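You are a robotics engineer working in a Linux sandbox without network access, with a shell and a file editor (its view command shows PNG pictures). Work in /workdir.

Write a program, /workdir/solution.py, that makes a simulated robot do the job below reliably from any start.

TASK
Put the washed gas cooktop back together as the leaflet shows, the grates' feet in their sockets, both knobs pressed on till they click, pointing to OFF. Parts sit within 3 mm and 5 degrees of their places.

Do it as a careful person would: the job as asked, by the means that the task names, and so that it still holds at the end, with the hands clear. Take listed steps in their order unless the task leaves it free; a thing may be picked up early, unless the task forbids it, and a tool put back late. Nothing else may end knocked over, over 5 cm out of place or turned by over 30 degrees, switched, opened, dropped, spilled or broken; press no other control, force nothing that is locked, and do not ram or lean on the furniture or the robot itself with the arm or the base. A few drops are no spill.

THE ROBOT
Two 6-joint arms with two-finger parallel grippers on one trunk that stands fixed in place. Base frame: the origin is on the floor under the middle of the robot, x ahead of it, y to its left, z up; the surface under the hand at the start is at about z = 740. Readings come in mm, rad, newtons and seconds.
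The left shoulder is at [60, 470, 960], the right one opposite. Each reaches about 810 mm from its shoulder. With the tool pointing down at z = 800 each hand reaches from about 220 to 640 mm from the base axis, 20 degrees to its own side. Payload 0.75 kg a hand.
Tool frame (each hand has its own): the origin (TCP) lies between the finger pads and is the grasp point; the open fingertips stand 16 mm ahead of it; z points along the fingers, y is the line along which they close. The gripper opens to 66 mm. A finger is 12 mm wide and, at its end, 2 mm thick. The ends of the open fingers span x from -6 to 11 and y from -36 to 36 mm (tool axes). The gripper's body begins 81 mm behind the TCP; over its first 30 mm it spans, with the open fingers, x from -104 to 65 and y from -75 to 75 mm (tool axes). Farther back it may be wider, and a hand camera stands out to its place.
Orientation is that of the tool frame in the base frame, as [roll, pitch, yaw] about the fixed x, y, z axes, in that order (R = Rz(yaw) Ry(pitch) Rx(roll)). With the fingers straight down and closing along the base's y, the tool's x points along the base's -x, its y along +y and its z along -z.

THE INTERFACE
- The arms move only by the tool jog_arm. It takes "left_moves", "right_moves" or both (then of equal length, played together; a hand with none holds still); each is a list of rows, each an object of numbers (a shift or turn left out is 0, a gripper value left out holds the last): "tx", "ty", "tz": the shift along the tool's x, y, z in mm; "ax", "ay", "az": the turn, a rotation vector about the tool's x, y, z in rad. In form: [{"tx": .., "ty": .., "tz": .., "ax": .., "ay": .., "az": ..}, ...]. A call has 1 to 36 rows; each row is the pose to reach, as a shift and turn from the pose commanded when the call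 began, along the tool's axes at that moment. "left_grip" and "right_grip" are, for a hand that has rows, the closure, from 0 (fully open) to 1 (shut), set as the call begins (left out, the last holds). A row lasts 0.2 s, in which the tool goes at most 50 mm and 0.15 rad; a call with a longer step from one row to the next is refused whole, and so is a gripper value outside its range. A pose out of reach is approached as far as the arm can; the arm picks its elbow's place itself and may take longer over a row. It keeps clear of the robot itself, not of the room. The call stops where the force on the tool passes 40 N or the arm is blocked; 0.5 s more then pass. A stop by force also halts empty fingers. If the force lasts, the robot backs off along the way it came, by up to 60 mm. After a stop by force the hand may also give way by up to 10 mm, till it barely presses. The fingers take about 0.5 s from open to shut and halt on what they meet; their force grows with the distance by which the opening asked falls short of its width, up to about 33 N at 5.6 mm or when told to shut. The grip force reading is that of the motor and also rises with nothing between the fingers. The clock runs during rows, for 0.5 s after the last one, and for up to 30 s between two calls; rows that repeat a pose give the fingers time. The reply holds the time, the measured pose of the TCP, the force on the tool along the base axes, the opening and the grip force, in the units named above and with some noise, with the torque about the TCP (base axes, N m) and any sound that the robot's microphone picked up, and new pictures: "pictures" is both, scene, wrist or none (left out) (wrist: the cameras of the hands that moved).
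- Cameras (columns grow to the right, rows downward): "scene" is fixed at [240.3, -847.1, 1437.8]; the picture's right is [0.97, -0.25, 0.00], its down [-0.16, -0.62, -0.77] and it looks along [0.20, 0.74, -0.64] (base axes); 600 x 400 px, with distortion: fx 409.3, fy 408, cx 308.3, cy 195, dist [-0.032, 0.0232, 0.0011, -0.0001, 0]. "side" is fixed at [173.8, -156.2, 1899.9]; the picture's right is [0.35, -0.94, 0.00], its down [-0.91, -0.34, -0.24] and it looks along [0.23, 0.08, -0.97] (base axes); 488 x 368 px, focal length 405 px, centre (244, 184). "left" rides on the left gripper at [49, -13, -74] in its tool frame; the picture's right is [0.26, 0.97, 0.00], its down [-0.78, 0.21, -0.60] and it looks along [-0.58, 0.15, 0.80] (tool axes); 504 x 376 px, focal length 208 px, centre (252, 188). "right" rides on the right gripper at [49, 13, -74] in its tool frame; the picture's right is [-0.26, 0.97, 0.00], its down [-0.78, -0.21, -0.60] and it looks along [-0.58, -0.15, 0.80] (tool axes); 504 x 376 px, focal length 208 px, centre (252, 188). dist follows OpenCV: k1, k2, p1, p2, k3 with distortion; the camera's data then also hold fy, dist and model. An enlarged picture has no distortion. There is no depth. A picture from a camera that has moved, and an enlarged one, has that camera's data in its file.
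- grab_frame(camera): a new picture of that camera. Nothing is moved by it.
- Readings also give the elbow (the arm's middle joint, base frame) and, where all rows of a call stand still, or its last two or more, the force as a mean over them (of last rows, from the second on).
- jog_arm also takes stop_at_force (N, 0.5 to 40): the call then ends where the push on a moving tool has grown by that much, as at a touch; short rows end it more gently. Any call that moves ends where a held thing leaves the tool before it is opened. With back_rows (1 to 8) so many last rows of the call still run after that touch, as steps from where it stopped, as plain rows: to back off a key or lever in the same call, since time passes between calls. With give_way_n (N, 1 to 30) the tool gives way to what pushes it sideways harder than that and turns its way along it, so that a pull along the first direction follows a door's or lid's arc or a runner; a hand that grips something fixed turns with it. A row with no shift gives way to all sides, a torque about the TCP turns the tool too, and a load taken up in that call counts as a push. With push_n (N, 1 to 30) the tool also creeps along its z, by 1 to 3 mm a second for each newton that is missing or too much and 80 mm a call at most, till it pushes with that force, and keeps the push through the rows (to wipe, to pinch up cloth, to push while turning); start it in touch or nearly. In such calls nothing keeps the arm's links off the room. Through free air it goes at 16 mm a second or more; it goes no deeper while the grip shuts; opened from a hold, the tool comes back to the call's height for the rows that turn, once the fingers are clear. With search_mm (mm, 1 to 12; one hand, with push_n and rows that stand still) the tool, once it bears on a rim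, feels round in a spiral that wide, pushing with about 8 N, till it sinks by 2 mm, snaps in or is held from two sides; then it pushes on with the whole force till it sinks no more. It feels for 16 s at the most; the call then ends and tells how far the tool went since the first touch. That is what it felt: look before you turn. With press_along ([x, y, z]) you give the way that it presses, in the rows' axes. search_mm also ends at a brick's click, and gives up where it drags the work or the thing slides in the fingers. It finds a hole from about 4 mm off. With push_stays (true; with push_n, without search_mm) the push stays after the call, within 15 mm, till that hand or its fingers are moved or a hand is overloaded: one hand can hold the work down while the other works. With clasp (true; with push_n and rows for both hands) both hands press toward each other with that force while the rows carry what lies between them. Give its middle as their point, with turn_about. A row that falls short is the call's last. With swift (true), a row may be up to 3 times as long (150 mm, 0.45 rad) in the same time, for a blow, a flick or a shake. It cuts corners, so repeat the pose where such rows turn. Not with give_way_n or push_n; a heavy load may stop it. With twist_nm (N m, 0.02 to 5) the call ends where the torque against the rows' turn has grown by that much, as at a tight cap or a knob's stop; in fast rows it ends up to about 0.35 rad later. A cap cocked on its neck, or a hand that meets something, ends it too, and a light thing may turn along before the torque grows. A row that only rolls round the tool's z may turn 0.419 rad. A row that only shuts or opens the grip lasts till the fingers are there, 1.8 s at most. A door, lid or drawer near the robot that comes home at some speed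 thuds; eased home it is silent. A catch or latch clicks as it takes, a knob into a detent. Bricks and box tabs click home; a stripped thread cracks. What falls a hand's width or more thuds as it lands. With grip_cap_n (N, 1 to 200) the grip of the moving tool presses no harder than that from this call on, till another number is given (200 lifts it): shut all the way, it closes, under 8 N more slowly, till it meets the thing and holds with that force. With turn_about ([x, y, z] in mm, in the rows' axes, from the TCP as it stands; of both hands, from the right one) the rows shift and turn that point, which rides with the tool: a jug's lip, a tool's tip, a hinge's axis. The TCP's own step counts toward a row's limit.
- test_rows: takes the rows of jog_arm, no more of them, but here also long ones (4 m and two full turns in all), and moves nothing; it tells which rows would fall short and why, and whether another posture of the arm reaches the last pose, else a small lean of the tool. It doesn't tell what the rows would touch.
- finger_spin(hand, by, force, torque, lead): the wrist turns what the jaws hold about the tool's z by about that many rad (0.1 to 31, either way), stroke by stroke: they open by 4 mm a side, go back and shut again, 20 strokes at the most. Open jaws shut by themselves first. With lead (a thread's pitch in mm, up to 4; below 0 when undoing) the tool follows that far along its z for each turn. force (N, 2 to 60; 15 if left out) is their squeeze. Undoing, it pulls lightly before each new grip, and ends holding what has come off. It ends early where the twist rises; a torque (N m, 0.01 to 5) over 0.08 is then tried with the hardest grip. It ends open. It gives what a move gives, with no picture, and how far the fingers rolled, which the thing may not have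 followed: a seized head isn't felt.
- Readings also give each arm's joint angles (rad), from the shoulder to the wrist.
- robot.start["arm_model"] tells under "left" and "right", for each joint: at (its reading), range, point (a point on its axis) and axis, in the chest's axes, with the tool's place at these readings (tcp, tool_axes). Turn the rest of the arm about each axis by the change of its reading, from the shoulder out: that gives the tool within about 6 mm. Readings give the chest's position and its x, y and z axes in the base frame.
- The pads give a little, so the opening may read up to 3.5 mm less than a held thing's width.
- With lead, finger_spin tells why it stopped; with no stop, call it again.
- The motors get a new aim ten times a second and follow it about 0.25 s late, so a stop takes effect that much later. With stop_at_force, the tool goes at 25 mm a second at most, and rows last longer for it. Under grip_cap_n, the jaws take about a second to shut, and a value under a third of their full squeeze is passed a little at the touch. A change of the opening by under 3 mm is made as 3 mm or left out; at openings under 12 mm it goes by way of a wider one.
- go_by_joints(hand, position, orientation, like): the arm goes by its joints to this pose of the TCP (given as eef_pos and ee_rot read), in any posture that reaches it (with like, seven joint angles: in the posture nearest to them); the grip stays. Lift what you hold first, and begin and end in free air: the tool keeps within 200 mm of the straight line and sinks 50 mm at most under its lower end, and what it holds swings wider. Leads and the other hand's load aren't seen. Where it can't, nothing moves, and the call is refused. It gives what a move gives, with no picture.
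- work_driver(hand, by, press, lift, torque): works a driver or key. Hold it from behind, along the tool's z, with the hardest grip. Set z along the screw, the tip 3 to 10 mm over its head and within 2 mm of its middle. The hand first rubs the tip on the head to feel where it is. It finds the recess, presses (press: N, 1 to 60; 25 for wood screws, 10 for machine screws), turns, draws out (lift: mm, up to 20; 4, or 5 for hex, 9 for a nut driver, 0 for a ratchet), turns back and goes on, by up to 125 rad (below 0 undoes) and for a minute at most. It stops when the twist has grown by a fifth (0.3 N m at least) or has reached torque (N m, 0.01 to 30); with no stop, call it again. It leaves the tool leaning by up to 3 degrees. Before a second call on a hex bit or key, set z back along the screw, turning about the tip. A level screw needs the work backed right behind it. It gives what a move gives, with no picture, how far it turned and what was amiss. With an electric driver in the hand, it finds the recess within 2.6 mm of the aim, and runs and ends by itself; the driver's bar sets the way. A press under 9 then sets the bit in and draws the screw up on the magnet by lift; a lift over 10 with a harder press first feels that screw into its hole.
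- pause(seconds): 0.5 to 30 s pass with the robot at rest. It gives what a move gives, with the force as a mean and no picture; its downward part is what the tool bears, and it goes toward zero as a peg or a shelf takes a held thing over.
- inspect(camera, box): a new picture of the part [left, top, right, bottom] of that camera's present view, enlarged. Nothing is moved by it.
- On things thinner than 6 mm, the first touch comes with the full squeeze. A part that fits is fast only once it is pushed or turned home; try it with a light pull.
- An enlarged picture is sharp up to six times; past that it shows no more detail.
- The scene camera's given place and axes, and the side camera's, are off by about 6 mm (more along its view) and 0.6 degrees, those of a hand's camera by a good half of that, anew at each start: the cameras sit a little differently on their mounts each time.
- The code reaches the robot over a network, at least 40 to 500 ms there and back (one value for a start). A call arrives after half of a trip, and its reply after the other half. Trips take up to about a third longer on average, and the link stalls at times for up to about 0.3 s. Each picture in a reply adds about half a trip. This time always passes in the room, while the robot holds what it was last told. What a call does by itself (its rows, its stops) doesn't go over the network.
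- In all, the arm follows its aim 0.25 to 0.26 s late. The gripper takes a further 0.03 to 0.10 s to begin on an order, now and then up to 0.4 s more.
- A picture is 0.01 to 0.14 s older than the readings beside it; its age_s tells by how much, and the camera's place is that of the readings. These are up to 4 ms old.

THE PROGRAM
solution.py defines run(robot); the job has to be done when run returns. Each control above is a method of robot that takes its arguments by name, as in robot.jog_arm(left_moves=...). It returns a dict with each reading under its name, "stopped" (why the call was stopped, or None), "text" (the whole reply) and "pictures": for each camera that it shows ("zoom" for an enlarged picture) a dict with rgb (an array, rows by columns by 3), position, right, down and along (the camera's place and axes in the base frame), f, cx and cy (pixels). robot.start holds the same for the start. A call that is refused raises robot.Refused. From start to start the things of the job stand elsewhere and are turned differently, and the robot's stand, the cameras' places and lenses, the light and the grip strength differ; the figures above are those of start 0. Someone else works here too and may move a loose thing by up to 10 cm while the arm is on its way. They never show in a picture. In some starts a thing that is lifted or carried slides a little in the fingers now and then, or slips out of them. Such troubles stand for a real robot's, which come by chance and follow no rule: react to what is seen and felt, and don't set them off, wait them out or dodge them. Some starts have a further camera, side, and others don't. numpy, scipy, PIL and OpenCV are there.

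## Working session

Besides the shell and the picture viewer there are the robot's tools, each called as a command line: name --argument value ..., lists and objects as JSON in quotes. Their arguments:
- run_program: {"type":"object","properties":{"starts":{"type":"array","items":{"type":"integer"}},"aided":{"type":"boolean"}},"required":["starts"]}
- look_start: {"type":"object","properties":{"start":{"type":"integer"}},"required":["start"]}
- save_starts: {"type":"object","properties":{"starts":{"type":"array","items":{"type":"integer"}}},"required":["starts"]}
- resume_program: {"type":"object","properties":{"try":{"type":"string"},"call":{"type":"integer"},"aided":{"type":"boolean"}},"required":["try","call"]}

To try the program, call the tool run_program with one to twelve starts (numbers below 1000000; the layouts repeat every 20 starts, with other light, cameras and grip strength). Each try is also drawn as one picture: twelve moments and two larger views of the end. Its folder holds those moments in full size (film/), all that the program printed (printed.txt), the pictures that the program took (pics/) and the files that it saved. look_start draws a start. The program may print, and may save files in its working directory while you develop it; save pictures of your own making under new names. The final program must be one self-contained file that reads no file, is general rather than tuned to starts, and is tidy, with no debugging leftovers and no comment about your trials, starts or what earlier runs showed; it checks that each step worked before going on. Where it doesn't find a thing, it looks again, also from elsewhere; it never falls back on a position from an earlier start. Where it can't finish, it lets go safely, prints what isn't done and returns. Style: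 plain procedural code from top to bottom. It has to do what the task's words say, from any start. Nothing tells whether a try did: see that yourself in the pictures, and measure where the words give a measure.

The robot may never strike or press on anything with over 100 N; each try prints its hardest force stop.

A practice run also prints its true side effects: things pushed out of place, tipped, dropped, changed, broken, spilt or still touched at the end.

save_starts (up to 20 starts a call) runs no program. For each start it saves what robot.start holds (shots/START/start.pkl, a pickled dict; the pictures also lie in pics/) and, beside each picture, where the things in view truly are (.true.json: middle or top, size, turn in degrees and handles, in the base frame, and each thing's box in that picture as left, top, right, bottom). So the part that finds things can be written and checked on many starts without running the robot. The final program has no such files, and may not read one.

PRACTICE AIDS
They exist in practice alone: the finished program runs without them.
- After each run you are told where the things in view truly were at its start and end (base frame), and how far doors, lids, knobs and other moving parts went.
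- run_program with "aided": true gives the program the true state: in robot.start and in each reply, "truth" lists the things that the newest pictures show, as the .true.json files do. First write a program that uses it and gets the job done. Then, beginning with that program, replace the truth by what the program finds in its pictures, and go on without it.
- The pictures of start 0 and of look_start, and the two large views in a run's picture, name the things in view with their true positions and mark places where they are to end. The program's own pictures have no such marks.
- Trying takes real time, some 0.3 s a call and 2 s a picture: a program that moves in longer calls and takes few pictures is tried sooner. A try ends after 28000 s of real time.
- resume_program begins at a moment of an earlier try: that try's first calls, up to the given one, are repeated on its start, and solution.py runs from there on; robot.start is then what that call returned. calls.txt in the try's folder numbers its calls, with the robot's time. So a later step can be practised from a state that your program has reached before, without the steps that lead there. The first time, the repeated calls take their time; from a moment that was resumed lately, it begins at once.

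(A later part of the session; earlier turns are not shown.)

```bash
cd /workdir && cat dev/c3*.py
```

```text
# ---------------------------------------------------------------- shapes
# A shape is a list of convex pieces. A piece's tone names the colour mixes in one of
# which it is darker than what lies round it; pieces with no tone only hide things.

TABLE, DECK = 740.0, 802.0
BURNERS = {"left": (-100, 30), "right": (100, 30)}
VALVES = {"left": (-100, -97), "right": (100, -97)}
FOOT = 77.0
SAT = 10
SHINY = [(0.4, 0.4, 0.4), (-0.4, -0.4, -0.4)]
TONES = {"black": [(1, 0, 0)], "grey": [(0.33, 0.33, 0.33)], "white": [(0, 0, -1)], "brass": [(0, -0.6, 1)],
         "red": [(-0.6, 1, 0)], "steel": [(1, 0, -1), *SHINY], "hole": [(-1, 0, 1), *SHINY],
         "any": [(0.7, 0, 0), (-0.7, 0, 0), (0, 0, 0.7), (0, 0, -0.7)]}


def piece(points, tone=None, solid=True, keep=None, spacing=4):
    return dict(points=np.array(points, float), tone=tone, solid=solid, keep=keep, spacing=spacing)


def lathe(profile, at=(0, 0), count=60):
    angles = np.arange(count) * 2 * np.pi / count
    return np.vstack([np.c_[at[0] + r * np.cos(angles), at[1] + r * np.sin(angles), np.full(count, z)]
                      for r, z in profile])


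def block(low, high, rounding=0):
    ways = lathe([(np.cos(a), np.sin(a)) for a in np.radians(np.arange(-82.5, 90, 15))], count=24)
    ways = moved(turn(z=np.radians(7.5)), ways)
    corners = np.where(ways > 0, np.array(high) - rounding, np.array(low) + rounding)
    return np.unique(corners + rounding * ways, axis=0)


def cooktop_shape():
    shape = [piece(block((-200, -125, -60), (200, 125, 0), 5), "white", False, lambda p: p[:, 2] > -8, 12)]
    for side, (u, v) in BURNERS.items():
        for a, b in ((-1, -1), (-1, 1), (1, -1), (1, 1)):
            shape.append(piece(lathe([(9.35, 0), (9.35, 6.4), (9.05, 6.7)], (u + a * FOOT, v + b * FOOT), 36), "grey"))
        shape.append(piece(lathe([(19, 0), (19, 20), (17, 22)], (u, v)), "grey"))
        shape.append(piece(lathe([(9, 0), (9, 2)], VALVES[side], 36), "grey"))
        shape.append(piece(lathe([(3, 0), (3, 20), (1.5, 22)], VALVES[side], 12)))
    return shape


def finger_shape(opening):
    blade = [(8.91, -0.43, 14.92), (-0.87, -0.43, 14.73), (8.91, 1.32, 14.92), (-0.87, 1.32, 14.73),
             (20.8, 2.4, -45), (20.8, 28.1, -45), (-26.1, 6.6, -55), (-26.1, 10, -55)]
    root = np.vstack([lathe([(13, -1), (13, 34)], count=16)[:, [0, 2, 1]] + [21, 0, -58],
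                      block((-28, 0, -75), (28, 34, -60))])
    shape = []
    for side in (-1, 1):
        shape.append(piece((np.array(blade) + [0, opening / 2, 0]) * [1, side, 1], "black",
                           keep=lambda p: p[:, 2] > np.where(p[:, 0] > 3, -25, -45)))
        shape.append(piece((root + [0, opening / 2, 0]) * [1, side, 1]))
    return shape


COOKTOP = cooktop_shape()


# ---------------------------------------------------------------- seeing


def photo(arm):
    """A picture from the arm's camera, with its true pose and the fingers blanked out."""
    told = arm["robot"].grab_frame(camera=arm["name"])["pictures"][arm["name"]]
    axes = Rotation.from_matrix(np.c_[told["right"], told["down"], told["along"]]).as_matrix()
    note_pose(arm, frame(axes, told["position"]) @ inv(arm["told_mount"]), arm["q"])
    picture = dict(rgb=told["rgb"], smooth=cv2.GaussianBlur(np.float32(told["rgb"]), (0, 0), 0.8), f=told["f"],
                   centre=np.array([told["cx"], told["cy"]]), q=arm["q"], pose=tool_pose(arm) @ arm["mount"],
                   hidden=np.zeros(told["rgb"].shape[:2], np.uint8))
    return hiding(picture, [(finger_shape(arm["opening"]), tool_pose(arm))])


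def pixels(picture, seen):
    return seen[..., :2] / np.maximum(seen[..., 2:], 3) * picture["f"] + picture["centre"]


def hiding(picture, things, margin=4):
    """The picture with these (shape, pose) pairs blanked out."""
    hidden = np.zeros_like(picture["hidden"])
    for shape, pose in things:
        for part in shape:
            seen = moved(inv(picture["pose"]) @ pose, part["points"])
            if seen[:, 2].max() > 3:
                cv2.fillConvexPoly(hidden, cv2.convexHull(pixels(picture, seen).astype(np.int32)), 1)
    return dict(picture, hidden=picture["hidden"] | cv2.dilate(hidden, np.ones((2 * margin + 1,) * 2, np.uint8)))


def colours_at(picture, spots):
    at = [spots[..., 1] - 0.5, spots[..., 0] - 0.5]
    return np.stack([map_coordinates(picture["smooth"][..., k], at, order=1, mode="nearest") for k in range(3)], -1)


def outline(picture, shape, pose):
    """Points on the shape's visible outlines: their pieces, places in the shape, pixels and normals."""
    view, found, covers = inv(picture["pose"]) @ pose, [np.zeros((0, 8))], []
    for index, part in enumerate(shape):
        seen = moved(view, part["points"])
        if seen[:, 2].min() < 8:
            continue
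        flat = pixels(picture, seen)
        first = cv2.convexHull(flat.astype(np.float32), returnPoints=False).ravel()
        second = np.roll(first, -1)
        edges = flat[second] - flat[first]
        lengths = norm(edges, axis=1) + 1e-9
        normals, ends = np.c_[edges[:, 1], -edges[:, 0]] / lengths[:, None], np.cumsum(lengths)
        if part["solid"]:
            covers.append((index, normals, (flat[first] * normals).sum(1)))
        if part["tone"]:
            along = np.arange(0.5, ends[-1], np.clip(ends[-1] / 12, 2, part["spacing"]))
            edge = np.searchsorted(ends, along)
            share = ((along - ends[edge]) / lengths[edge] + 1)[:, None]
            near, far = seen[first[edge], 2:], seen[second[edge], 2:]
            true_share = share * near / (share * near + (1 - share) * far)
            places = part["points"][first[edge]] * (1 - true_share) + part["points"][second[edge]] * true_share
            rows = np.c_[np.full(len(edge), index), places, flat[first[edge]] + share * edges[edge], normals[edge]]
            found.append(rows[part["keep"](places)] if part["keep"] else rows)
    rows = np.vstack(found)
    rows = rows[((rows[:, 4:6] > 4) & (rows[:, 4:6] < np.array(picture["hidden"].shape[::-1]) - 4)).all(1)]
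    rows = rows[picture["hidden"][rows[:, 5].astype(int), rows[:, 4].astype(int)] == 0]
    solid = np.array([part["solid"] for part in shape])
    for index, normals, levels in covers:
        outside = (rows[:, 4:6] @ normals.T - levels).max(1) > 1.2
        rows = rows[outside | (rows[:, 0] == index) | ~solid[rows[:, 0].astype(int)]]
    return rows[:, 0].astype(int), rows[:, 1:4], rows[:, 4:6], rows[:, 6:]


def find_edges(picture, tones, spots, normals, reach):
    """How far out along each normal the picture's edge lies, and how strong it is."""
    out = np.arange(-reach - 1, reach + 1.01, 0.5)
    across = np.array([-1, 0, 1])[:, None, None, None] * (normals[:, None, ::-1] * [-1, 1])
    colours = colours_at(picture, spots[:, None] + out[:, None] * normals[:, None] + across).mean(0)
    change, out, each = colours[:, 2:] - colours[:, :-2], out[1:-1], np.arange(len(spots))
    slope = np.zeros(change.shape[:2])
    for tone in set(tones):
        slope[tones == tone] = (change[tones == tone] @ np.transpose(TONES[tone])).max(2)
    peaks = np.where((slope[:, 1:-1] >= slope[:, :-2]) & (slope[:, 1:-1] >= slope[:, 2:]), slope[:, 1:-1], 0)
    best = np.argmax(peaks / (abs(peaks) + SAT) * (1 - 0.5 * (out[1:-1] / reach) ** 2), 1) + 1
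    before, peak, after = slope[each, best - 1], slope[each, best], slope[each, best + 1]
    fine = np.clip(0.5 * (before - after) / np.minimum(before - 2 * peak + after, -1e-6), -1, 1)
    return out[best] + 0.5 * fine, peaks[each, best - 1]


def fit(pictures, shape, start, slack, reaches=(10, 6, 4, 3)):
    """Moves a shape from its start pose until its outlines lie on the pictures' edges.

    slack tells how far it may well be off, as a step. Returns the pose and the share
    of the outlines that have an edge under them.
    """
    pose, prior = start, np.diag(1 / np.square(slack))
    for reach in reaches:
        matches, count = [], 0
        for picture in pictures:
            parts, places, spots, normals = outline(picture, shape, pose)
            if len(parts):
                offs, strengths = find_edges(picture, np.array([shape[k]["tone"] for k in parts]), spots, normals, reach)
                good, count = strengths > 3, count + len(parts)
                matches.append((picture, places[good], (spots + offs[:, None] * normals)[good], normals[good]))
        if count < 12:
            return start, 0.0
        for sharpness in (2, 3, 4, 6):
            slopes, errors = [], []
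            for picture, places, edges, normals in matches:
                seen = moved(inv(picture["pose"]) @ pose, places)
                errors.append(((edges - pixels(picture, seen)) * normals).sum(1))
                pull = np.c_[normals, -(normals * seen[:, :2]).sum(1) / seen[:, 2]] * picture["f"] / seen[:, 2:]
                pull = pull @ picture["pose"][:3, :3].T
                slopes.append(np.c_[pull, np.cross(places @ pose[:3, :3].T, pull)])
            slopes, errors = np.vstack(slopes), np.concatenate(errors)
            weights = 1 / (1 + (errors / max(0.7, reach / sharpness)) ** 2) ** 2
            pose = nudged(pose, np.linalg.solve(slopes.T @ (slopes * weights[:, None]) + prior,
                                                slopes.T @ (weights * errors) - prior @ gap(pose, start)))
    return pose, (abs(errors) < 1).sum() / count


def directions(image, blur):
    """The image's slopes, cut down to about unit length at clear edges."""
    image = cv2.GaussianBlur(image, (0, 0), blur)
    slopes = np.array([cv2.Sobel(image, cv2.CV_32F, 1, 0), cv2.Sobel(image, cv2.CV_32F, 0, 1)]) / 8
    return slopes / (norm(slopes, axis=0) + 8 / blur)


def slid(picture, shape, pose, reach=25):
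    """The pose swung about the camera to where the outlines best meet the picture's edges."""
    parts, _, spots, normals = outline(picture, shape, pose)
    if not len(parts):
        return pose
    margins = (0, 0), (0, 0), (reach, reach), (reach, reach)
    fields = {tone: np.pad([directions(picture["smooth"] @ np.float32(mix), 1.2) for mix in TONES[tone]], margins)
              for tone in {shape[k]["tone"] for k in parts}}
    votes = 0
    for k, (u, v), normal in zip(parts, spots.astype(int), normals):
        window = fields[shape[k]["tone"]][:, :, v:v + 2 * reach + 1, u:u + 2 * reach + 1]
        votes = votes + np.maximum(0, np.tensordot(normal, window, (0, 1)).max(0)) ** 2
    move = np.array(np.unravel_index(votes.argmax(), votes.shape))[::-1] - reach
    old, new = (np.r_[(spots.mean(0) + m - picture["centre"]) / picture["f"], 1] for m in (0, move))
    return picture["pose"] @ turn(*np.cross(old / norm(old), new / norm(new))) @ inv(picture["pose"]) @ pose


def best_of(fits):
    return max(fits, key=lambda found: found[1])


def refit(picture, shape, expected, slack, reach=25):
    """The best fit of a shape that may be some way off its expected pose, also nearer or farther."""
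    middle = slid(picture, shape, expected, reach)
    ray = middle[:3, 3] - picture["pose"][:3, 3]
    fits = [fit([picture], shape, start, slack) for start in (expected, middle)]
    for share in (-0.03, 0, 0.03):
        start = slid(picture, shape, shift(*share * ray) @ middle, 5)
        fits.append(fit([picture], shape, start, slack, (3, 3, 2.5)))
    return best_of(fits)


def candidates(picture, shape, base, level, headings, count):
    """Likely poses of a shape that stands at height base, from a plan view cut at level above it."""
    cell, reach = 2.0, 480
    corner = picture["pose"][:2, 3] + 150 * picture["pose"][:2, 2] - reach
    ticks = (np.arange(2 * reach / cell) + 0.5) * cell
    ground = np.dstack([*np.meshgrid(corner[0] + ticks, corner[1] + ticks), np.full((len(ticks),) * 2, base + level)])
    seen = moved(inv(picture["pose"]), ground)
    at = np.float32(pixels(picture, seen) - 0.5)
    shown = (cv2.remap(1 - picture["hidden"], at, None, cv2.INTER_NEAREST) > 0) & (seen[..., 2] > 20)
    shown = cv2.erode(np.uint8(shown), np.ones((3, 3), np.uint8))
    tones = {part["tone"] for part in shape} - {None}
    plan = cv2.remap(picture["smooth"], at, None, cv2.INTER_LINEAR)
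    fields = {tone: np.float32(directions(plan @ np.float32(TONES[tone][0]), 1.5) * shown) for tone in tones}
    half = int(max(norm(part["points"][:, :2], axis=1).max() for part in shape) / cell) + 6
    above = dict(pose=shift(z=-1e5), f=1e5 / cell, centre=np.array([half + 0.5] * 2),
                 hidden=np.zeros((2 * half + 1,) * 2, np.uint8))
    votes = np.zeros((len(headings), *shown.shape), np.float32)
    for vote, heading in zip(votes, headings):
        parts, _, spots, normals = outline(above, shape, turn(z=heading))
        for tone in tones:
            mine = np.array([shape[k]["tone"] == tone for k in parts])
            for axis in (0, 1):
                stamp = np.zeros(above["hidden"].shape, np.float32)
                np.add.at(stamp, tuple(spots[mine, ::-1].astype(int).T), normals[mine, axis] / len(parts))
                vote += cv2.filter2D(fields[tone][axis], -1, stamp, borderType=cv2.BORDER_CONSTANT)
    best, poses = votes.max(0), []
    while len(poses) < count and best.max() > 0.15:
        v, u = np.unravel_index(best.argmax(), best.shape)
        poses.append(shift(*ground[v, u, :2], base) @ turn(z=headings[votes[:, v, u].argmax()]))
        cv2.circle(best, (int(u), int(v)), 12, 0, -1)
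    return poses


# ---------------------------------------------------------------- calibration

LOOSE = (12, 12, 12, 0.05, 0.05, 0.05)
CALIBRATION_VIEWS = ((400, 130, 1030, -35, 0), (440, 120, 930, 0, 5), (440, 140, 930, -80, 5),
                     (520, 110, 900, -35, 25), (470, 40, 930, -45, 15), (400, 160, 920, -20, 20))


def view_pose(arm, view):
    """A view given for the left arm, in mm and degrees, as a pose of this arm."""
    x, y, z, heading, lean = view
    return tool_at((x, y * arm["side"], z), np.radians(heading) * arm["side"], np.radians(lean))


def park(arm):
    travel(arm, view_pose(arm, (280, 500, 1080, 0, 10)))


def travel(arm, goal, floor=930):
    """Takes the hand to a pose with the tool above floor on the way, drawn in where it swings far."""
    for pace in (28, 14, 7):
        ends = [raised(arm, pose, max(0, floor - pose[2, 3])) for pose in (tool_pose(arm), goal)]
        if norm(ends[0][:2, 3] - ends[1][:2, 3]) > 120:
            ends[1:1] = [drawn_in(arm, pose) for pose in ends]
        stopped = glide(arm, *ends, goal, pace=pace)["stopped"]
        if stopped and "blocked" not in stopped:
            break
        if not stopped and norm(miss(arm, goal, (0, 0, 0))[:3]) < 60:
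            return arm["anchored"] or anchor(arm)
        arm["aim"] = arm["q"] - SAG
        anchor(arm)
    raise Trouble("the %s arm was stopped on its way" % arm["name"])


def sight_fingers(arm):
    """Finds from the fingers' outlines how the camera truly sits on the hand."""
    mounts = []
    for opening in (20, OPEN):
        set_grip(arm, opening)
        picture, fingers = photo(arm), finger_shape(arm["opening"])
        picture["hidden"][:] = 0
        pose, score = fit([picture], fingers, slid(picture, fingers, tool_pose(arm)), (6, 6, 6, 0.01, 0.01, 0.01))
        if score > 0.5:
            mounts.append(inv(pose) @ picture["pose"])
            arm["mount"] = nudged(mounts[0], gap(mounts[-1], mounts[0]) / 2)
    arm["mount_slack"] = 0.4 if mounts else 4


def sight_cooktop(picture, expected=None):
    """The cooktop's pose as this picture shows it, or None."""
    tries = [] if expected is None else [slid(picture, COOKTOP, expected)]
    for search in (False, True):
        if search:
            tries = candidates(picture, COOKTOP, DECK, 3, np.radians(np.arange(-120, -59, 3)), 4)
        fits = [fit([picture], COOKTOP, pose, LOOSE, (12, 8, 5, 3, 3)) for pose in tries]
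        pose, score = max(fits, key=lambda f: f[1], default=(None, 0))
        if score > 0.65:
            return pose
    return None


def calibrate(world):
    """Finds the cooktop, the joints' zero errors and the cameras' mounts, all from views of the cooktop."""
    arms, sights = world["arms"], []
    for index, arm in enumerate(arms):
        pose = None
        for view in CALIBRATION_VIEWS:
            travel(arm, view_pose(arm, view))
            if "mount_slack" not in arm:
                sight_fingers(arm)
            picture = photo(arm)
            found = sight_cooktop(picture, pose)
            keep("cal", picture, hand=index, found=found, mount=arm["mount"], aim=arm["aim"])
            if found is not None:
                pose = found
                sights.append((index, picture["q"], inv(picture["pose"]) @ pose))
        park(arm)
        if sum(sight[0] == index for sight in sights) < 3:
            raise Trouble("the %s camera does not find the cooktop" % arm["name"])

    def errors(x):
        cooktop, out = shift(x[24], x[25], DECK) @ turn(z=x[26]), []
        for index, q, seen in sights:
            arm, own = arms[index], x[12 * index:12 * index + 12]
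            camera = forward(arm, q + own[:6])[0] @ nudged(arm["mount"], own[6:])
            out.append(gap(cooktop @ inv(seen), camera) / np.repeat([0.4, 0.0013], 3))
        slacks = [np.r_[[0.04] * 6, [arm["mount_slack"]] * 3, [0.005] * 3] for arm in arms]
        return np.r_[np.ravel(out), x[:24] / np.ravel(slacks)]

    x = least_squares(errors, np.r_[np.zeros(24), pose[:2, 3], heading_of(pose)], x_scale="jac").x
    x = least_squares(errors, x, x_scale="jac", loss="soft_l1", f_scale=2).x
    for arm, own in zip(arms, x[:24].reshape(2, 12)):
        arm["offset"], arm["mount"] = own[:6], nudged(arm["mount"], own[6:])
    world["cooktop"] = shift(x[24], x[25], DECK) @ turn(z=x[26])
    trace("calibrated", len(sights), np.degrees(x[:6]), np.degrees(x[12:18]), x[24:26], np.degrees(x[26]), np.sqrt(np.mean(errors(x) ** 2)))
```

```bash
cd /workdir && cat dev/c4*.py
```

```text
# ---------------------------------------------------------------- parts
# A part's frame has its origin under its middle; a knob's arrow points along x.
# A grip is the place along y, the tool's heading and the width between the pads.
# Heights: level, of the outline seen from above; tip, of the fingertips; touch, of
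# the pads' middle; seat, of the origin over the deck; entry, of the way into the seat.


def grate_shape():
    shape = []
    for quarter in range(4):
        around = turn(z=quarter * np.pi / 2)
        shape += [piece(moved(around, points), "black") for points in (
            block((-FOOT, FOOT - 3.8, 27), (FOOT, FOOT + 3.8, 35.8), 0.8), block((-3.2, 24.3, 46.7), (3.2, 80.6, 56), 0.8),
            block((-3, 71.4, 34), (3, 80.8, 48)), lathe([(2.4, 0), (3.9, 2), (3.9, 36)], (FOOT, FOOT), 16))]
    return shape


def bowl_shape():
    return [piece(lathe([(63, 20)], count=120), "steel", False), piece(lathe([(60.5, 20)], count=120), "steel", False),
            piece(lathe([(20, 2.5)]), "hole", False, spacing=2), piece(lathe([(46, 0), (63, 10), (63, 20)]), None, False)]


def knob_shape():
    return [piece(lathe([(18, 0), (18, 6), (16, 8)]), "red", spacing=3),
            piece(block((-17, -7.1, 12), (17, 7.1, 25.2), 1.5), "red", spacing=3),
            piece([(2.1, 4.4, 25.2), (2.1, -4.4, 25.2), (16.8, 0, 25.2)], "white", False, spacing=3)]


def head_kind(radius, stem):
    return dict(shape=[piece(lathe([(radius, 12), (radius, 26)]), "brass"), piece(lathe([(stem, 0), (stem, 12)]), "brass")],
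                colours=["brass"], patch=(radius - 4, 26), level=20, radius=radius, height=26, period=0,
                grips=[(0, 0, 2 * radius)], tip=9, touch=19, seat=10, entry=12)


def cap_kind(radius):
    return dict(shape=[piece(lathe([(radius, 6), (radius, 11), (radius / 2, 13.2)]), "black"),
                       piece(lathe([(radius - 9, 0), (radius - 7.5, 1.5), (radius - 7.5, 6)]), "black")],
                colours=["black"], patch=(radius - 8, 12), level=9, radius=radius, height=14, period=0,
                grips=[(0, 0, 2 * radius)], tip=4.5, touch=8.5, seat=30, entry=6)


KINDS = {
    "drip bowl": dict(shape=bowl_shape(), colours=["steel", "black"], patch=(40, 1), level=18, radius=63, height=20, period=0,
                      grips=[(61.7, 0, 2.5), (-61.7, 0, 2.5)], tip=12, touch=16, seat=0, entry=22),
    "large burner head": head_kind(29, 13), "small burner head": head_kind(22, 9),
    "large burner cap": cap_kind(29), "small burner cap": cap_kind(22),
    "pan grate": dict(shape=grate_shape(), colours=["black"], patch=(52, 56), level=30, radius=82, height=56,
                      period=np.pi / 2, grips=[(52.5, 0, 57), (-52.5, 0, 57)], tip=48.5, touch=52, seat=0, entry=7),
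    "burner knob": dict(shape=knob_shape(), colours=["red"], patch=(11, 16), level=14, radius=18, height=25,
                        period=2 * np.pi, grips=[(0, 0, 14), (0, np.pi, 14), (0, np.pi / 2, 34), (0, -np.pi / 2, 34)],
                        tip=12.5, touch=20, seat=2.5, entry=20),
}


# ---------------------------------------------------------------- planning

RELAY_COST = 8
LEANS = np.radians(np.arange(2, 56, 4))
GRATE_REACH = 525


def grip_pose(kind, grip, lean):
    """The tool's pose in the part's frame: its lowest corner at the kind's tip height, its pads centred."""
    side, heading, _ = grip
    tool = tool_at((0, 0, 0), 0, lean)
    near, far, near_root, far_root = moved(tool, [(8.9, 0, 14.9), (-0.9, 0, 14.7), (20.8, 0, -45), (-26.1, 0, -55)])
    level = near[2] + kind["touch"] - kind["tip"]
    edges = np.array([near, near_root]), np.array([near, far, far_root])
    middle = np.mean([np.interp(level, edge[:, 2], edge[:, 0]) for edge in edges])
    return shift(y=side) @ turn(z=heading) @ shift(-middle, 0, kind["tip"] - near[2]) @ tool


def hand_points(opening):
    points = [(x, y, -81) for x in np.linspace(-104, 65, 10) for y in np.linspace(-75, 75, 9)]
    for z in np.linspace(15, -60, 7):
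        back = (15 - z) / 60
        for x in (9 + 12 * back, -1 - 22 * back):
            points += [(x, side * (opening / 2 + y), z) for side in (-1, 1) for y in (0, 2 + 26 * back)]
    return np.array(points)


def obstacles(world, part, pose):
    """The pose, half sides or radius, and height of all that stands round a part at this pose."""
    things = [(world["cooktop"], (200, 125), 0)]
    for other in world["parts"]:
        kind = KINDS[other["name"]]
        if other is not part and other["pose"] is not None:
            things.append((other["pose"], (81, 81) if other["name"] == "pan grate" else kind["radius"], kind["height"]))
        if other["name"] == "burner knob":
            things.append((world["cooktop"] @ other["place"], 9, 21))
    return things[:1] + [thing for thing in things[1:] if norm(thing[0][:2, 3] - pose[:2, 3]) > 15]


def clearance(things, points):
    """How near the points come to these things, from above or from the side."""
    least = np.inf
    for pose, size, height in things:
        local = moved(inv(pose), points)
        aside = (abs(local[:, :2]) - size).max(1) if np.ndim(size) else norm(local[:, :2], axis=1) - size
        least = min(least, np.maximum(aside, local[:, 2] - height).min())
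    return least


def footprint(part):
    radius = KINDS[part["name"]]["radius"]
    points = lathe([(radius, 16)], count=32)
    if part["name"] == "pan grate":
        points[:, :2] *= radius / abs(points[:, :2]).max(1, keepdims=True)
    return points


def draw_for(arm, part, pose, tool, things):
    """What it costs, and which way it goes, to draw a part over the table till the shoulder can lift it."""
    points = moved(pose, [moved(tool, (0, 0, -arm["links"][WRIST])), tool[:3, 3], (0, 0, 0)]) - arm["shoulder"]
    excess = norm(points[:, :2], axis=1) @ (0.62, 0.2, 0.18) - part["reach"]
    if excess <= 0 or pose[2, 3] > TABLE + 20:
        return 0, shift()
    options = []
    for swing in (0, 0.4, -0.4, 0.8, -0.8):
        way = moved(turn(z=swing), points[2])[:2] * -excess / norm(points[2, :2]) / np.cos(swing)
        swept = np.vstack([moved(shift(*share * way) @ pose, footprint(part)) for share in (0.4, 0.7, 1)])
        options.append(((norm(way) / 60) ** 2 + max(0, 8 - clearance(things, swept)), shift(*way)))
    return cheapest(options)


def cheapest(options):
    return min(options, key=lambda option: option[0])


def best_turn(world, arm, part, pose, tool, opening, rise, taking=False):
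    """Of the poses that the part's symmetry makes equal to this one, the easiest to work at, with its cost."""
    points, things, best = hand_points(opening), obstacles(world, part, pose), (np.inf, None)
    for angle in np.arange(0, 2 * np.pi - 0.01, KINDS[part["name"]]["period"] or np.pi / 12):
        turned = pose @ turn(z=angle)
        cost = strain(arm, turned @ tool)
        if cost < best[0]:
            extra, draw = draw_for(arm, part, turned, tool, things) if taking else (0, shift())
            cost = extra + max(cost, strain(arm, shift(z=rise) @ draw @ turned @ tool))
        if cost < best[0]:
            cost += (max(0, 12 - clearance(things, moved(turned @ tool, points))) / 3.5) ** 3
            best = cheapest([best, (cost, turned)])
    return best


def plan_move(world, part, source, target, arms, limit=150):
    """The easiest way to take a part from source to target in one grip; it has no arm if there is none."""
    kind, best = KINDS[part["name"]], dict(cost=limit, arm=None)
    for lean in LEANS:
        for arm in arms:
            for grip in kind["grips"]:
                tool, opening = grip_pose(kind, grip, lean), min(OPEN, grip[2] + 17)
                cost = ((lean - 0.15) / 0.3) ** 2 + 4 * abs(np.sin(grip[1]))
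                if cost < best["cost"]:
                    taking, start = best_turn(world, arm, part, source, tool, opening, 25, True)
                    cost += taking
                if cost < best["cost"]:
                    putting, end = best_turn(world, arm, part, target, tool, opening, kind["entry"] + 15)
                    if cost + putting < best["cost"]:
                        best = dict(cost=cost + putting, arm=arm, grip=grip, lean=lean, tool=tool, opening=opening,
                                    start=start, end=end)
    return best


def free_spots(world, part, arms, count):
    """Poses, handy for these arms, in which the part can stand: on the deck's front strip or on the table."""
    kind, cooktop, found = KINDS[part["name"]], world["cooktop"], []
    spots = [cooktop @ shift(u, -95) for u in (-160, -35, 0, 35, 160) if kind["radius"] < 30]
    spots += [cooktop @ shift(u, v, TABLE - DECK) for u in range(-700, 701, 20) for v in range(-300, 121, 20)]
    spots.sort(key=lambda spot: max(max(450, norm(arm["shoulder"] - spot[:3, 3])) for arm in arms)
               + 0.2 * norm(spot[:3, 3] - part["pose"][:3, 3]))
    things = obstacles(world, part, shift())
    for spot in spots:
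        for angle in np.arange(6) * kind["period"] / 6 if kind["period"] else [0]:
            points = moved(spot @ turn(z=angle), footprint(part))
            if clearance(things, points) < 15 or any(0 < norm(pose[:2, 3] - spot[:2, 3]) < 30 for pose in found):
                continue
            if all(cv2.pointPolygonTest(world["table"], tuple(point[:2]), False) > 0 for point in points):
                found.append(spot @ turn(z=angle))
        if len(found) >= count:
            break
    return found


def plan_route(world, part):
    """The next move of a part: to its seat, or to a spot where it gets another grip or the other hand."""
    arms, source, target = world["arms"], part["pose"], world["cooktop"] @ part["place"]
    best = dict(plan_move(world, part, source, target, arms), seat=True)
    if best["cost"] > RELAY_COST:
        nearest = [min(arms, key=lambda arm: norm(arm["shoulder"] - pose[:3, 3])) for pose in (source, target)]
        for spot in free_spots(world, part, arms if nearest[0] is not nearest[1] or not best["arm"] else nearest, 14):
            second = plan_move(world, part, spot, target, arms, best["cost"] - RELAY_COST)
            first = plan_move(world, part, source, spot, arms, best["cost"] - RELAY_COST - second["cost"])
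            if first["arm"] and second["arm"]:
                best = dict(first, cost=first["cost"] + second["cost"] + RELAY_COST, seat=False)
    if not best["arm"]:
        raise Trouble("no hand can take the %s to its place" % part["name"])
    return best
```

```bash
cd /workdir && cat dev/c5*.py dev/dbg.py
```

```text
# ---------------------------------------------------------------- finding

FIXED = (0.001,) * 6
STANDING = (25, 25, 4, 0.01, 0.01, 0.3)
SURVEY_VIEWS = ((240, 110, 1060, 0, 5), (260, 430, 1060, 0, 5), (500, 330, 1060, 0, 10), (430, 560, 1060, 10, 10))
OTHER_VIEWS = ((260, 640, 1040, 15, 5), (330, 250, 980, -60, 5), (200, 250, 1000, -45, 0), (540, 480, 1000, 0, 20),
               (420, 80, 1020, -40, 15))


def colour_of(picture, kind, pose):
    radius, height = kind["patch"]
    spots = pixels(picture, moved(inv(picture["pose"]) @ pose, lathe([(radius, height)], count=4)))
    spots = spots[(spots > 0).all(1) & (spots < picture["hidden"].shape[::-1]).all(1)]
    spots = spots[picture["hidden"][spots[:, 1].astype(int), spots[:, 0].astype(int)] == 0]
    if not len(spots):
        return None
    red, green, blue = np.median(colours_at(picture, spots), axis=0)
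    trace("      rgb", red, green, blue)
    if red > 1.9 * blue + 12:
        return "red" if green < 0.5 * red else "brass"
    return "wood" if red > max(60, 1.2 * blue + 8) else "black" if red < 80 else "steel"


def sightings(world, picture, part):
    """The poses in which the picture shows parts of this kind, standing on the table or on the deck."""
    kind, found = KINDS[part["name"]], []
    shape, grate, knob = kind["shape"], part["name"] == "pan grate", part["name"] == "burner knob"
    for base in (TABLE, DECK):
        for rough in candidates(picture, shape[:1] if knob else shape, base, kind["level"],
                                np.radians(np.arange(0, 90, 4)) if grate else [0], 3):
            if (abs(moved(inv(world["cooktop"]), rough[:3, 3])[:2]) < (200, 125)).all() != (base == DECK):
                continue
            starts = [rough @ turn(z=angle) for angle in np.radians(np.arange(0, 360, 20))] if knob else [rough]
            starts = sorted((slid(picture, shape, start, 6) for start in starts),
                            key=lambda start: -fit([picture], shape, start, STANDING, (4,))[1])
            pose, score = best_of(fit([picture], shape, start, STANDING) for start in starts[:4])
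            if score > 0.45:
                pose, score = best_of([(pose, score), refit(picture, shape, pose, STANDING, 6)])
            whole = dict(picture, hidden=np.zeros((2000, 2000), np.uint8), centre=np.array([1000, 1000]))
            shown = len(outline(picture, shape, pose)[0]) / max(1, len(outline(whole, shape, pose)[0]))
            if score > 0.6:
                trace("    seen", part["name"], base, score, shown, pose[:3, 3], np.degrees(heading_of(pose)))
            if (score > 0.8 and shown > (0.4 if kind["radius"] > 50 else 0.7) and abs(pose[2, 3] - base) < 10
                    and colour_of(picture, kind, pose) in kind["colours"]):
                found.append(pose)
    return found


def notice(world, picture):
    """Notes where the picture shows any of the parts that are missing."""
    picture = hiding(picture, [(KINDS[p["name"]]["shape"], p["pose"]) for p in world["parts"] if p["done"]], 2)
    for name in KINDS:
        twins = [part for part in world["parts"] if part["name"] == name]
        if any(part["pose"] is None for part in twins):
            for pose in sightings(world, picture, twins[0]):
                side = "left" if moved(inv(world["cooktop"]), pose[:3, 3])[0] < 0 else "right"
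                missing = [part for part in twins if part["pose"] is None]
                if missing and all(norm(p["pose"][:2, 3] - pose[:2, 3]) > 35 for p in twins if p["pose"] is not None):
                    min(missing, key=lambda part: part["side"] != side)["pose"] = pose


def view_of(arm, point, swing):
    """A pose from which the camera sees the surroundings of a point well."""
    way = point[:2] - arm["shoulder"][:2]
    heading, lean = np.arctan2(way[1], way[0]) + swing, np.clip((norm(way) - 560) / 500, 0.05, 0.4)
    at = point[:2] - (60 + 250 * lean) * np.array([np.cos(heading), np.sin(heading)])
    return raised(arm, tool_at((*at, TABLE), heading, lean), 230, 520)


def search(world, parts):
    """Looks about until these parts are found, first where they last were."""
    tours = []
    for point in (part["last"] for part in parts if "last" in part):
        arm = min(world["arms"], key=lambda arm: norm(arm["shoulder"] - point))
        tours.append((arm, [view_of(arm, point, swing) for swing in (0, 0.9, -0.9)]))
    tours += [(arm, [view_pose(arm, view) for view in views])
              for views in (SURVEY_VIEWS, OTHER_VIEWS) for arm in world["arms"]]
    for arm, poses in tours:
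        for pose in poses:
            if all(part["pose"] is not None for part in parts):
                return
            work_with(world, arm)
            travel(arm, pose)
            picture = photo(arm)
            keep("survey", picture, hand=arm["name"], cooktop=world["cooktop"], parts=[dict(p) for p in world["parts"]])
            notice(world, picture)


def work_with(world, arm):
    """Gets the other arm out of the way."""
    if world["busy"] is not arm and world["busy"]:
        park(world["busy"])
    world["busy"] = arm


def survey(world):
    """Finds the parts, and the stretch of the table that they stand on."""
    search(world, world["parts"])
    corners = [moved(world["cooktop"], block((-200, -125, 0), (200, 125, 0)))]
    corners += [moved(part["pose"], lathe([(KINDS[part["name"]]["radius"], 0)]))
                for part in world["parts"] if part["pose"] is not None]
    world["table"] = cv2.convexHull(np.float32(np.vstack(corners)[:, :2]))


# ---------------------------------------------------------------- handling


def same_turn(kind, pose, like):
    """The pose turned, within the part's symmetry, to be as like the other as it can."""
    off = heading_of(inv(pose) @ like)
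    return pose @ turn(z=off - wrap(off, kind["period"]) if kind["period"] else off)


def look_for(world, picture, part, expected, slack, reach):
    """Fits a part that stands near its expected pose. Returns its pose and the score."""
    kind = KINDS[part["name"]]
    if part["name"] == "drip bowl":
        posts = [piece(lathe([(20, 0), (20, 22)], spot)) for spot in BURNERS.values()]
        picture = hiding(picture, [(posts, world["cooktop"])])
    seen, score = refit(picture, kind["shape"], expected, slack, reach)
    keep("look", picture, name=part["name"], found=seen)
    return same_turn(kind, seen, expected), score


def fit_held(arm, pictures, margin):
    """How the part lies in the hand by these pictures: as before, unless another pose is better by the margin."""
    kind, old = KINDS[arm["held"]["name"]], arm["in_hand"]
    shape, pictures = kind["shape"], [dict(picture, pose=arm["mount"]) for picture in pictures]
    slack = (3, 1, 3, 0.04, 0.15, 0.04)
    before = max(fit(pictures, form, old, FIXED, (3,))[1]
                 for form in (shape, [dict(part, tone=part["tone"] and "any") for part in shape]))
    pose, score = best_of(fit(pictures, shape, old, slack, reaches) for reaches in ((8, 5, 3, 3), (4, 3, 3)))
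    if max(before, score) < 0.65:
        starts = [slid(pictures[-1], shape, shift(4, 0, 8) @ turn(y=angle) @ shift(-4, 0, -8) @ old)
                  for angle in (0, -0.2, 0.2, -0.45, 0.45)]
        pose, score = best_of([(pose, score + 0.15), *(fit(pictures, shape, start, slack) for start in starts)])
        score = fit(pictures, shape, pose, FIXED, (3,))[1]
    new = same_turn(kind, pose, old) if score > max(0.5, before + margin) else old
    g = gap(new, old)
    trace("    held", before, score, *((g[:3], np.degrees(g[3:])) if abs(g).max() > 1e-6 else ()), arm["opening"])
    keep("held", dict(pictures[-1], pose=tool_pose(arm) @ arm["mount"]), name=arm["held"]["name"], found=tool_pose(arm) @ new, tool=tool_pose(arm), old=tool_pose(arm) @ old)
    return new


def measure_held(arm):
    """Finds whether the part has slid in the fingers; a long slide has to show against two backgrounds."""
    pictures = [photo(arm)]
    pose = fit_held(arm, pictures, 0.2)
    if norm(gap(pose, arm["in_hand"]) / [3, 3, 3, 0.1, 0.1, 0.1]) > 1:
        rise(arm, 22)
        pictures.append(photo(arm))
        pose = fit_held(arm, pictures, 0.2)
    arm["in_hand"] = pose
    return pictures[-1]


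def take(world, part, plan):
    """Grips the part, looking at it again and again on the way down."""
    arm, kind, pose, tool = plan["arm"], KINDS[part["name"]], plan["start"], plan["tool"]
    work_with(world, arm)
    set_grip(arm, plan["opening"])
    travel(arm, raised(arm, pose @ tool, 80))
    for stage, least, farthest in (("far", 0.45, 20), ("near", 0.55, 12), ("level", 0.4, 7)):
        seen, score = look_for(world, photo(arm), part, pose, STANDING, 25)
        trace("    look", score, gap(seen, pose)[:3], np.degrees(gap(seen, pose)[3:]))
        if score < least or norm(gap(seen, pose)[:2]) > farthest:
            part["last"], part["pose"] = pose[:3, 3], None
            raise Trouble("the %s is not where it was" % part["name"])
        pose = part["pose"] = seen if score > 0.55 else pose
        if stage == "far":
            glide(arm, shift(z=kind["height"] - kind["tip"] + 18) @ pose @ tool)
        elif stage == "near":
            settle(arm, shift(z=kind["height"] - kind["tip"] + 6) @ pose @ tool, within=1.5, height=5)
            descend(arm, shift(z=2) @ pose @ tool)
    error = settle(arm, pose @ tool, within=1, height=1.2, tries=5)
    if norm(error[:3]) > 5:
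        raise Trouble("the fingers do not get round the %s" % part["name"])
    set_grip(arm, 0, 6)
    trace("  grip", error[:3], arm["opening"])
    width = plan["grip"][2]
    if not max(0.8, width - 4) < arm["opening"] < width + 4:
        raise Trouble("the fingers have not got the %s properly" % part["name"])
    in_hand = inv(tool_pose(arm)) @ pose
    arm.update(held=part, in_hand=shift(y=-(in_hand @ tool)[1, 3]) @ in_hand, empty=max(0.6, 0.6 * width - 1))
    arm["in_hand"] = fit_held(arm, [photo(arm)], 0.03)


def lift(world, arm):
    """Lifts the held part, a heavy one after drawing it as near as the shoulder needs."""
    part, low = arm["held"], tool_pose(arm)
    draw = draw_for(arm, part, part["pose"], inv(arm["in_hand"]), obstacles(world, part, part["pose"]))[1]
    low, part["pose"] = draw @ low, draw @ part["pose"]
    glide(arm, low, shift(z=25) @ low, raised(arm, low, 60), pace=8)
    trace("  lift", draw[:2, 3], tool_pose(arm)[2, 3] - low[2, 3], 1000 * (arm["q"] - arm["aim"]))
    if tool_pose(arm)[2, 3] < low[2, 3] + 25:
        part["reach"] -= 35
        descend(arm, low)
        let_go(arm)
        raise Trouble("the %s arm does not lift the %s" % (arm["name"], part["name"]))
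    arm["in_hand"] = fit_held(arm, [photo(arm)], 0.03)


def rise(arm, height):
    """Lifts the held part a little; a grate by the elbow alone, as the shoulder may not manage it."""
    goal = shift(z=height) @ tool_pose(arm)
    if arm["held"]["name"] == "pan grate":
        settle(arm, goal, within=6, height=4, tries=5)
    else:
        glide(arm, shift(z=8) @ goal, pace=10)


def measure_cooktop(world, arm, picture):
    """Refines where the cooktop is for this arm, from its pictures since it came here and most from the last."""
    things = [(KINDS[part["name"]]["shape"], arm["cooktop"] @ inv(world["cooktop"]) @ part["pose"])
              for part in world["parts"] if part["pose"] is not None and part is not arm["held"]]
    if arm["held"]:
        things.append((KINDS[arm["held"]["name"]]["shape"], tool_pose(arm) @ arm["in_hand"]))
    picture = hiding(picture, things, 5)
    arm["views"] = arm["views"][-3:] + [picture]
    pose, score = fit(arm["views"], COOKTOP, world["cooktop"], (2.5, 2.5, 2.5, 0.008, 0.008, 0.008), (12, 8, 5, 3, 3))
    near, close_score = fit([picture], COOKTOP, pose, (0.6, 0.6, 0.6, 0.002, 0.002, 0.002), (4, 3))
    at = inv(pose) @ tool_pose(arm)
    trace("    top", score, close_score, len(outline(picture, COOKTOP, pose)[0]), gap(near @ at, arm["cooktop"] @ at)[:3], gap(near @ at, pose @ at)[:3])
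    keep("top", picture, found=near)
    if score > 0.45:
        arm["cooktop"] = near if close_score > 0.5 else pose
    return score


def goal_for(arm, place, height):
    """The tool's pose that holds the part this high over a place in the cooktop's frame."""
    return shift(z=height) @ arm["cooktop"] @ place @ inv(arm["in_hand"])


def look_at_work(world, arm, place):
    """Measures the held part and the cooktop. Returns how the part stands to its place."""
    measure_cooktop(world, arm, measure_held(arm))
    if strain(arm, goal_for(arm, place, 0), 0.1) == np.inf:
        raise Trouble("the %s has turned too far in the fingers" % arm["held"]["name"])
    off = to_step(inv(arm["cooktop"] @ place) @ tool_pose(arm) @ arm["in_hand"])
    trace("  at", off[:3], np.degrees(off[3:]), arm["force"])
    return off


def lower(world, arm, place, entry):
    """Lowers the held part onto a place; the last entry mm of the way go into a seat. Tells if it got there."""
    look_at_work(world, arm, place)
    descend(arm, goal_for(arm, place, entry + 6), arm["in_hand"][:3, 3])
    look_at_work(world, arm, place)
    settle(arm, goal_for(arm, place, entry + 2.5), arm["in_hand"][:3, 3], height=2)
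    if descend(arm, goal_for(arm, place, max(0, entry - 6)), arm["in_hand"][:3, 3], 4):
        descend(arm, goal_for(arm, place, -0.5), arm["in_hand"][:3, 3], 5)
    off = look_at_work(world, arm, place)
    return off[2] < max(4, entry / 3) and norm(off[:2]) < 4 and norm(off[3:5]) < 0.15


def press_on(arm):
    """Presses the held knob straight down, ever harder, until it clicks."""
    tool, jac = forward(arm, arm["q"] + arm["offset"])
    jac = jac[:3] + np.cross(jac[3:].T, tool[:3, :3] @ arm["in_hand"][:3, 3]).T
    for force in (*range(9, 40, 3), 39, 39, 44):
        aim = arm["aim"] - 0.7 * ([0, 0, force] - arm["force"]) @ jac / STIFFNESS
        reply = send(arm, steps_between(arm, arm["aim"], aim, 4) + [aim] * 3)
        trace("  press", force, arm["force"], gap(tool_pose(arm), tool)[:3], np.degrees(gap(tool_pose(arm), tool)[3:]))
        clicked = "snap" in reply["text"] or "click" in reply["text"]
        if clicked or reply["stopped"]:
            break
    return clicked


def let_go(arm):
    """Opens the fingers a little and lifts them clear."""
    arm["held"] = None
    relax(arm)
    set_grip(arm, min(OPEN, arm["opening"] + 17))
    glide(arm, shift(z=30) @ tool_pose(arm), raised(arm, tool_pose(arm), 75), pace=10)


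def put(world, part, plan):
    """Carries the held part to the plan's end and sets it down there."""
    arm, kind = plan["arm"], KINDS[part["name"]]
    place, entry = inv(world["cooktop"]) @ plan["end"], kind["entry"] if plan["seat"] else 0
    arm["cooktop"], arm["views"] = world["cooktop"], []
    travel(arm, raised(arm, goal_for(arm, place, 0), 90), DECK + 112 + kind["touch"])
    look_at_work(world, arm, place)
    glide(arm, goal_for(arm, place, entry + 30))
    for _ in range(4):
        if lower(world, arm, place, entry) or not plan["seat"]:
            break
        relax(arm)
        rise(arm, entry + 14)
    else:
        raise Trouble("the %s does not go into its seat" % part["name"])
    part["fast"] = plan["seat"] and (part["name"] != "burner knob" or press_on(arm))
    part["pose"] = plan["end"]
    let_go(arm)


def is_seated(world, arm, part):
    """Looks whether the part sits in its place, from more sides if there is doubt."""
    for swing in (None, 0, 0.7):
        if swing is not None:
            travel(arm, view_of(arm, part["pose"][:3, 3], swing))
            arm["views"] = []
        picture = photo(arm)
        measure_cooktop(world, arm, picture)
        place = arm["cooktop"] @ inv(world["cooktop"]) @ part["pose"]
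        seen, score = look_for(world, picture, part, place, (3, 3, 2, 0.02, 0.02, 0.05), 6)
        off = to_step(inv(place) @ seen)
        trace("  placed", score, off[:3], np.degrees(off[3:]))
        if score > 0.55 and norm(off[:2]) < 3 and -6 < off[2] < 3 and norm(off[3:]) < 0.07:
            return True
    part["last"], part["pose"] = place[:3, 3], seen if score > 0.7 else None
    return False


def recover(world, plan):
    """After a mishap: sets aside what is held, or notes that it is lost, and frees the hand."""
    arm = world["busy"]
    part = arm["held"]
    if part and arm["opening"] >= arm["empty"]:
        ends = [best_turn(world, arm, part, spot, inv(arm["in_hand"]), plan["opening"], 25)
                for spot in free_spots(world, part, [arm], 10)]
        try:
            return put(world, part, dict(plan, end=cheapest(ends + [(200, plan["start"])])[1], seat=False))
        except Trouble:
            if arm["opening"] >= arm["empty"]:
                descend(arm, shift(z=-200) @ tool_pose(arm))
    if part:
        part["last"], part["pose"] = (tool_pose(arm) @ arm["in_hand"])[:3, 3], None
    let_go(arm)


def install(world, part):
    """Gets one part into its place, beginning anew after each mishap."""
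    plan = None
    for _ in range(8):
        try:
            search(world, [part])
            if part["pose"] is None:
                print("The %s is not to be seen." % part["name"])
                return
            plan = plan_route(world, part)
            trace(part["name"], part["side"], plan["arm"]["name"], plan["cost"], np.degrees(plan["lean"]), plan["grip"], plan["seat"], "t", LOG[-1]["t"])
            take(world, part, plan)
            lift(world, plan["arm"])
            put(world, part, plan)
            if plan["seat"] and is_seated(world, plan["arm"], part) and part["fast"]:
                part["done"] = True
                return
        except Trouble as trouble:
            print("Trying again: %s." % trouble)
            trace("TROUBLE", trouble, LOG[-1]["t"])
            recover(world, plan)


def new_part(name, side):
    spots = VALVES if name == "burner knob" else BURNERS
    return dict(name=name, side=side, pose=None, done=False, reach=GRATE_REACH if name == "pan grate" else 800,
                place=shift(*spots[side], KINDS[name]["seat"]) @ turn(z=np.pi / 2))


def run(robot):
    world = dict(arms=[new_arm(robot, name) for name in ("left", "right")], busy=None)
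    world["parts"] = [new_part(name % size if "%" in name else name, side)
                      for name in ("drip bowl", "%s burner head", "%s burner cap", "pan grate", "burner knob")
                      for size, side in (("large", "left"), ("small", "right"))]
    try:
        for arm in world["arms"]:
            park(arm)
        calibrate(world)
        keep("truth", {}, truth=robot.start.get("truth"), cooktop=world["cooktop"])
        survey(world)
        for part in world["parts"]:
            install(world, part)
            if not part["done"]:
                break
        park(world["busy"])
    finally:
        dump()
    print("not done:", [(p["name"], p["side"]) for p in world["parts"] if not p["done"]])


import pickle
np.set_printoptions(precision=1,suppress=True,linewidth=200)
PICS=[]
def trace(*a):
    print(*[round(float(x),2) if isinstance(x,(float,np.floating)) else x for x in a],file=open('trace.txt','a'))
def truth(src,name):
    return sorted([t for t in src['truth'] if t['name']==name],key=lambda t:-t['centre'][1])
def keep(tag,p,**k):
    PICS.append(dict({x:p[x] for x in('rgb','f','centre','pose','hidden','q') if x in p},tag=tag,t=LOG[-1]['t'] if LOG else 0,**k))
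LOG=[]
def logged(arm,aim,reply):
    h=[l for l in reply['text'].split('\n') if l.startswith('heard')]
    LOG.append(dict(hand=arm['name'],t=reply['time'],aim=aim,q=arm['q'],force=arm['force'],torque=reply[arm['name']+'_torque'],opening=arm['opening'],stopped=reply['stopped'],heard=h,held=arm['held'] and arm['held']['name']))
    if h or reply['stopped']: trace('   !',round(reply['time']),h,reply['stopped'])
def dump():
    pickle.dump(LOG,open('log.pkl','wb'))
    pickle.dump(PICS,open('pics.pkl','wb'))
def zoom(arm,p,at,k):
    u,v=pixels(p,moved(inv(p['pose']),at));w,h=504/k,376/k
    u=np.clip(u-w/2,0,504-w);v=np.clip(v-h/2,0,376-h)
    z=arm['robot'].inspect(camera=arm['name'],box=[int(u),int(v),int(u+w),int(v+h)])['pictures']['zoom']
    return dict(rgb=z['rgb'],f=z['f'],centre=np.array([z['cx'],z['cy']]),pose=p['pose'],hidden=np.zeros(z['rgb'].shape[:2],np.uint8))
```

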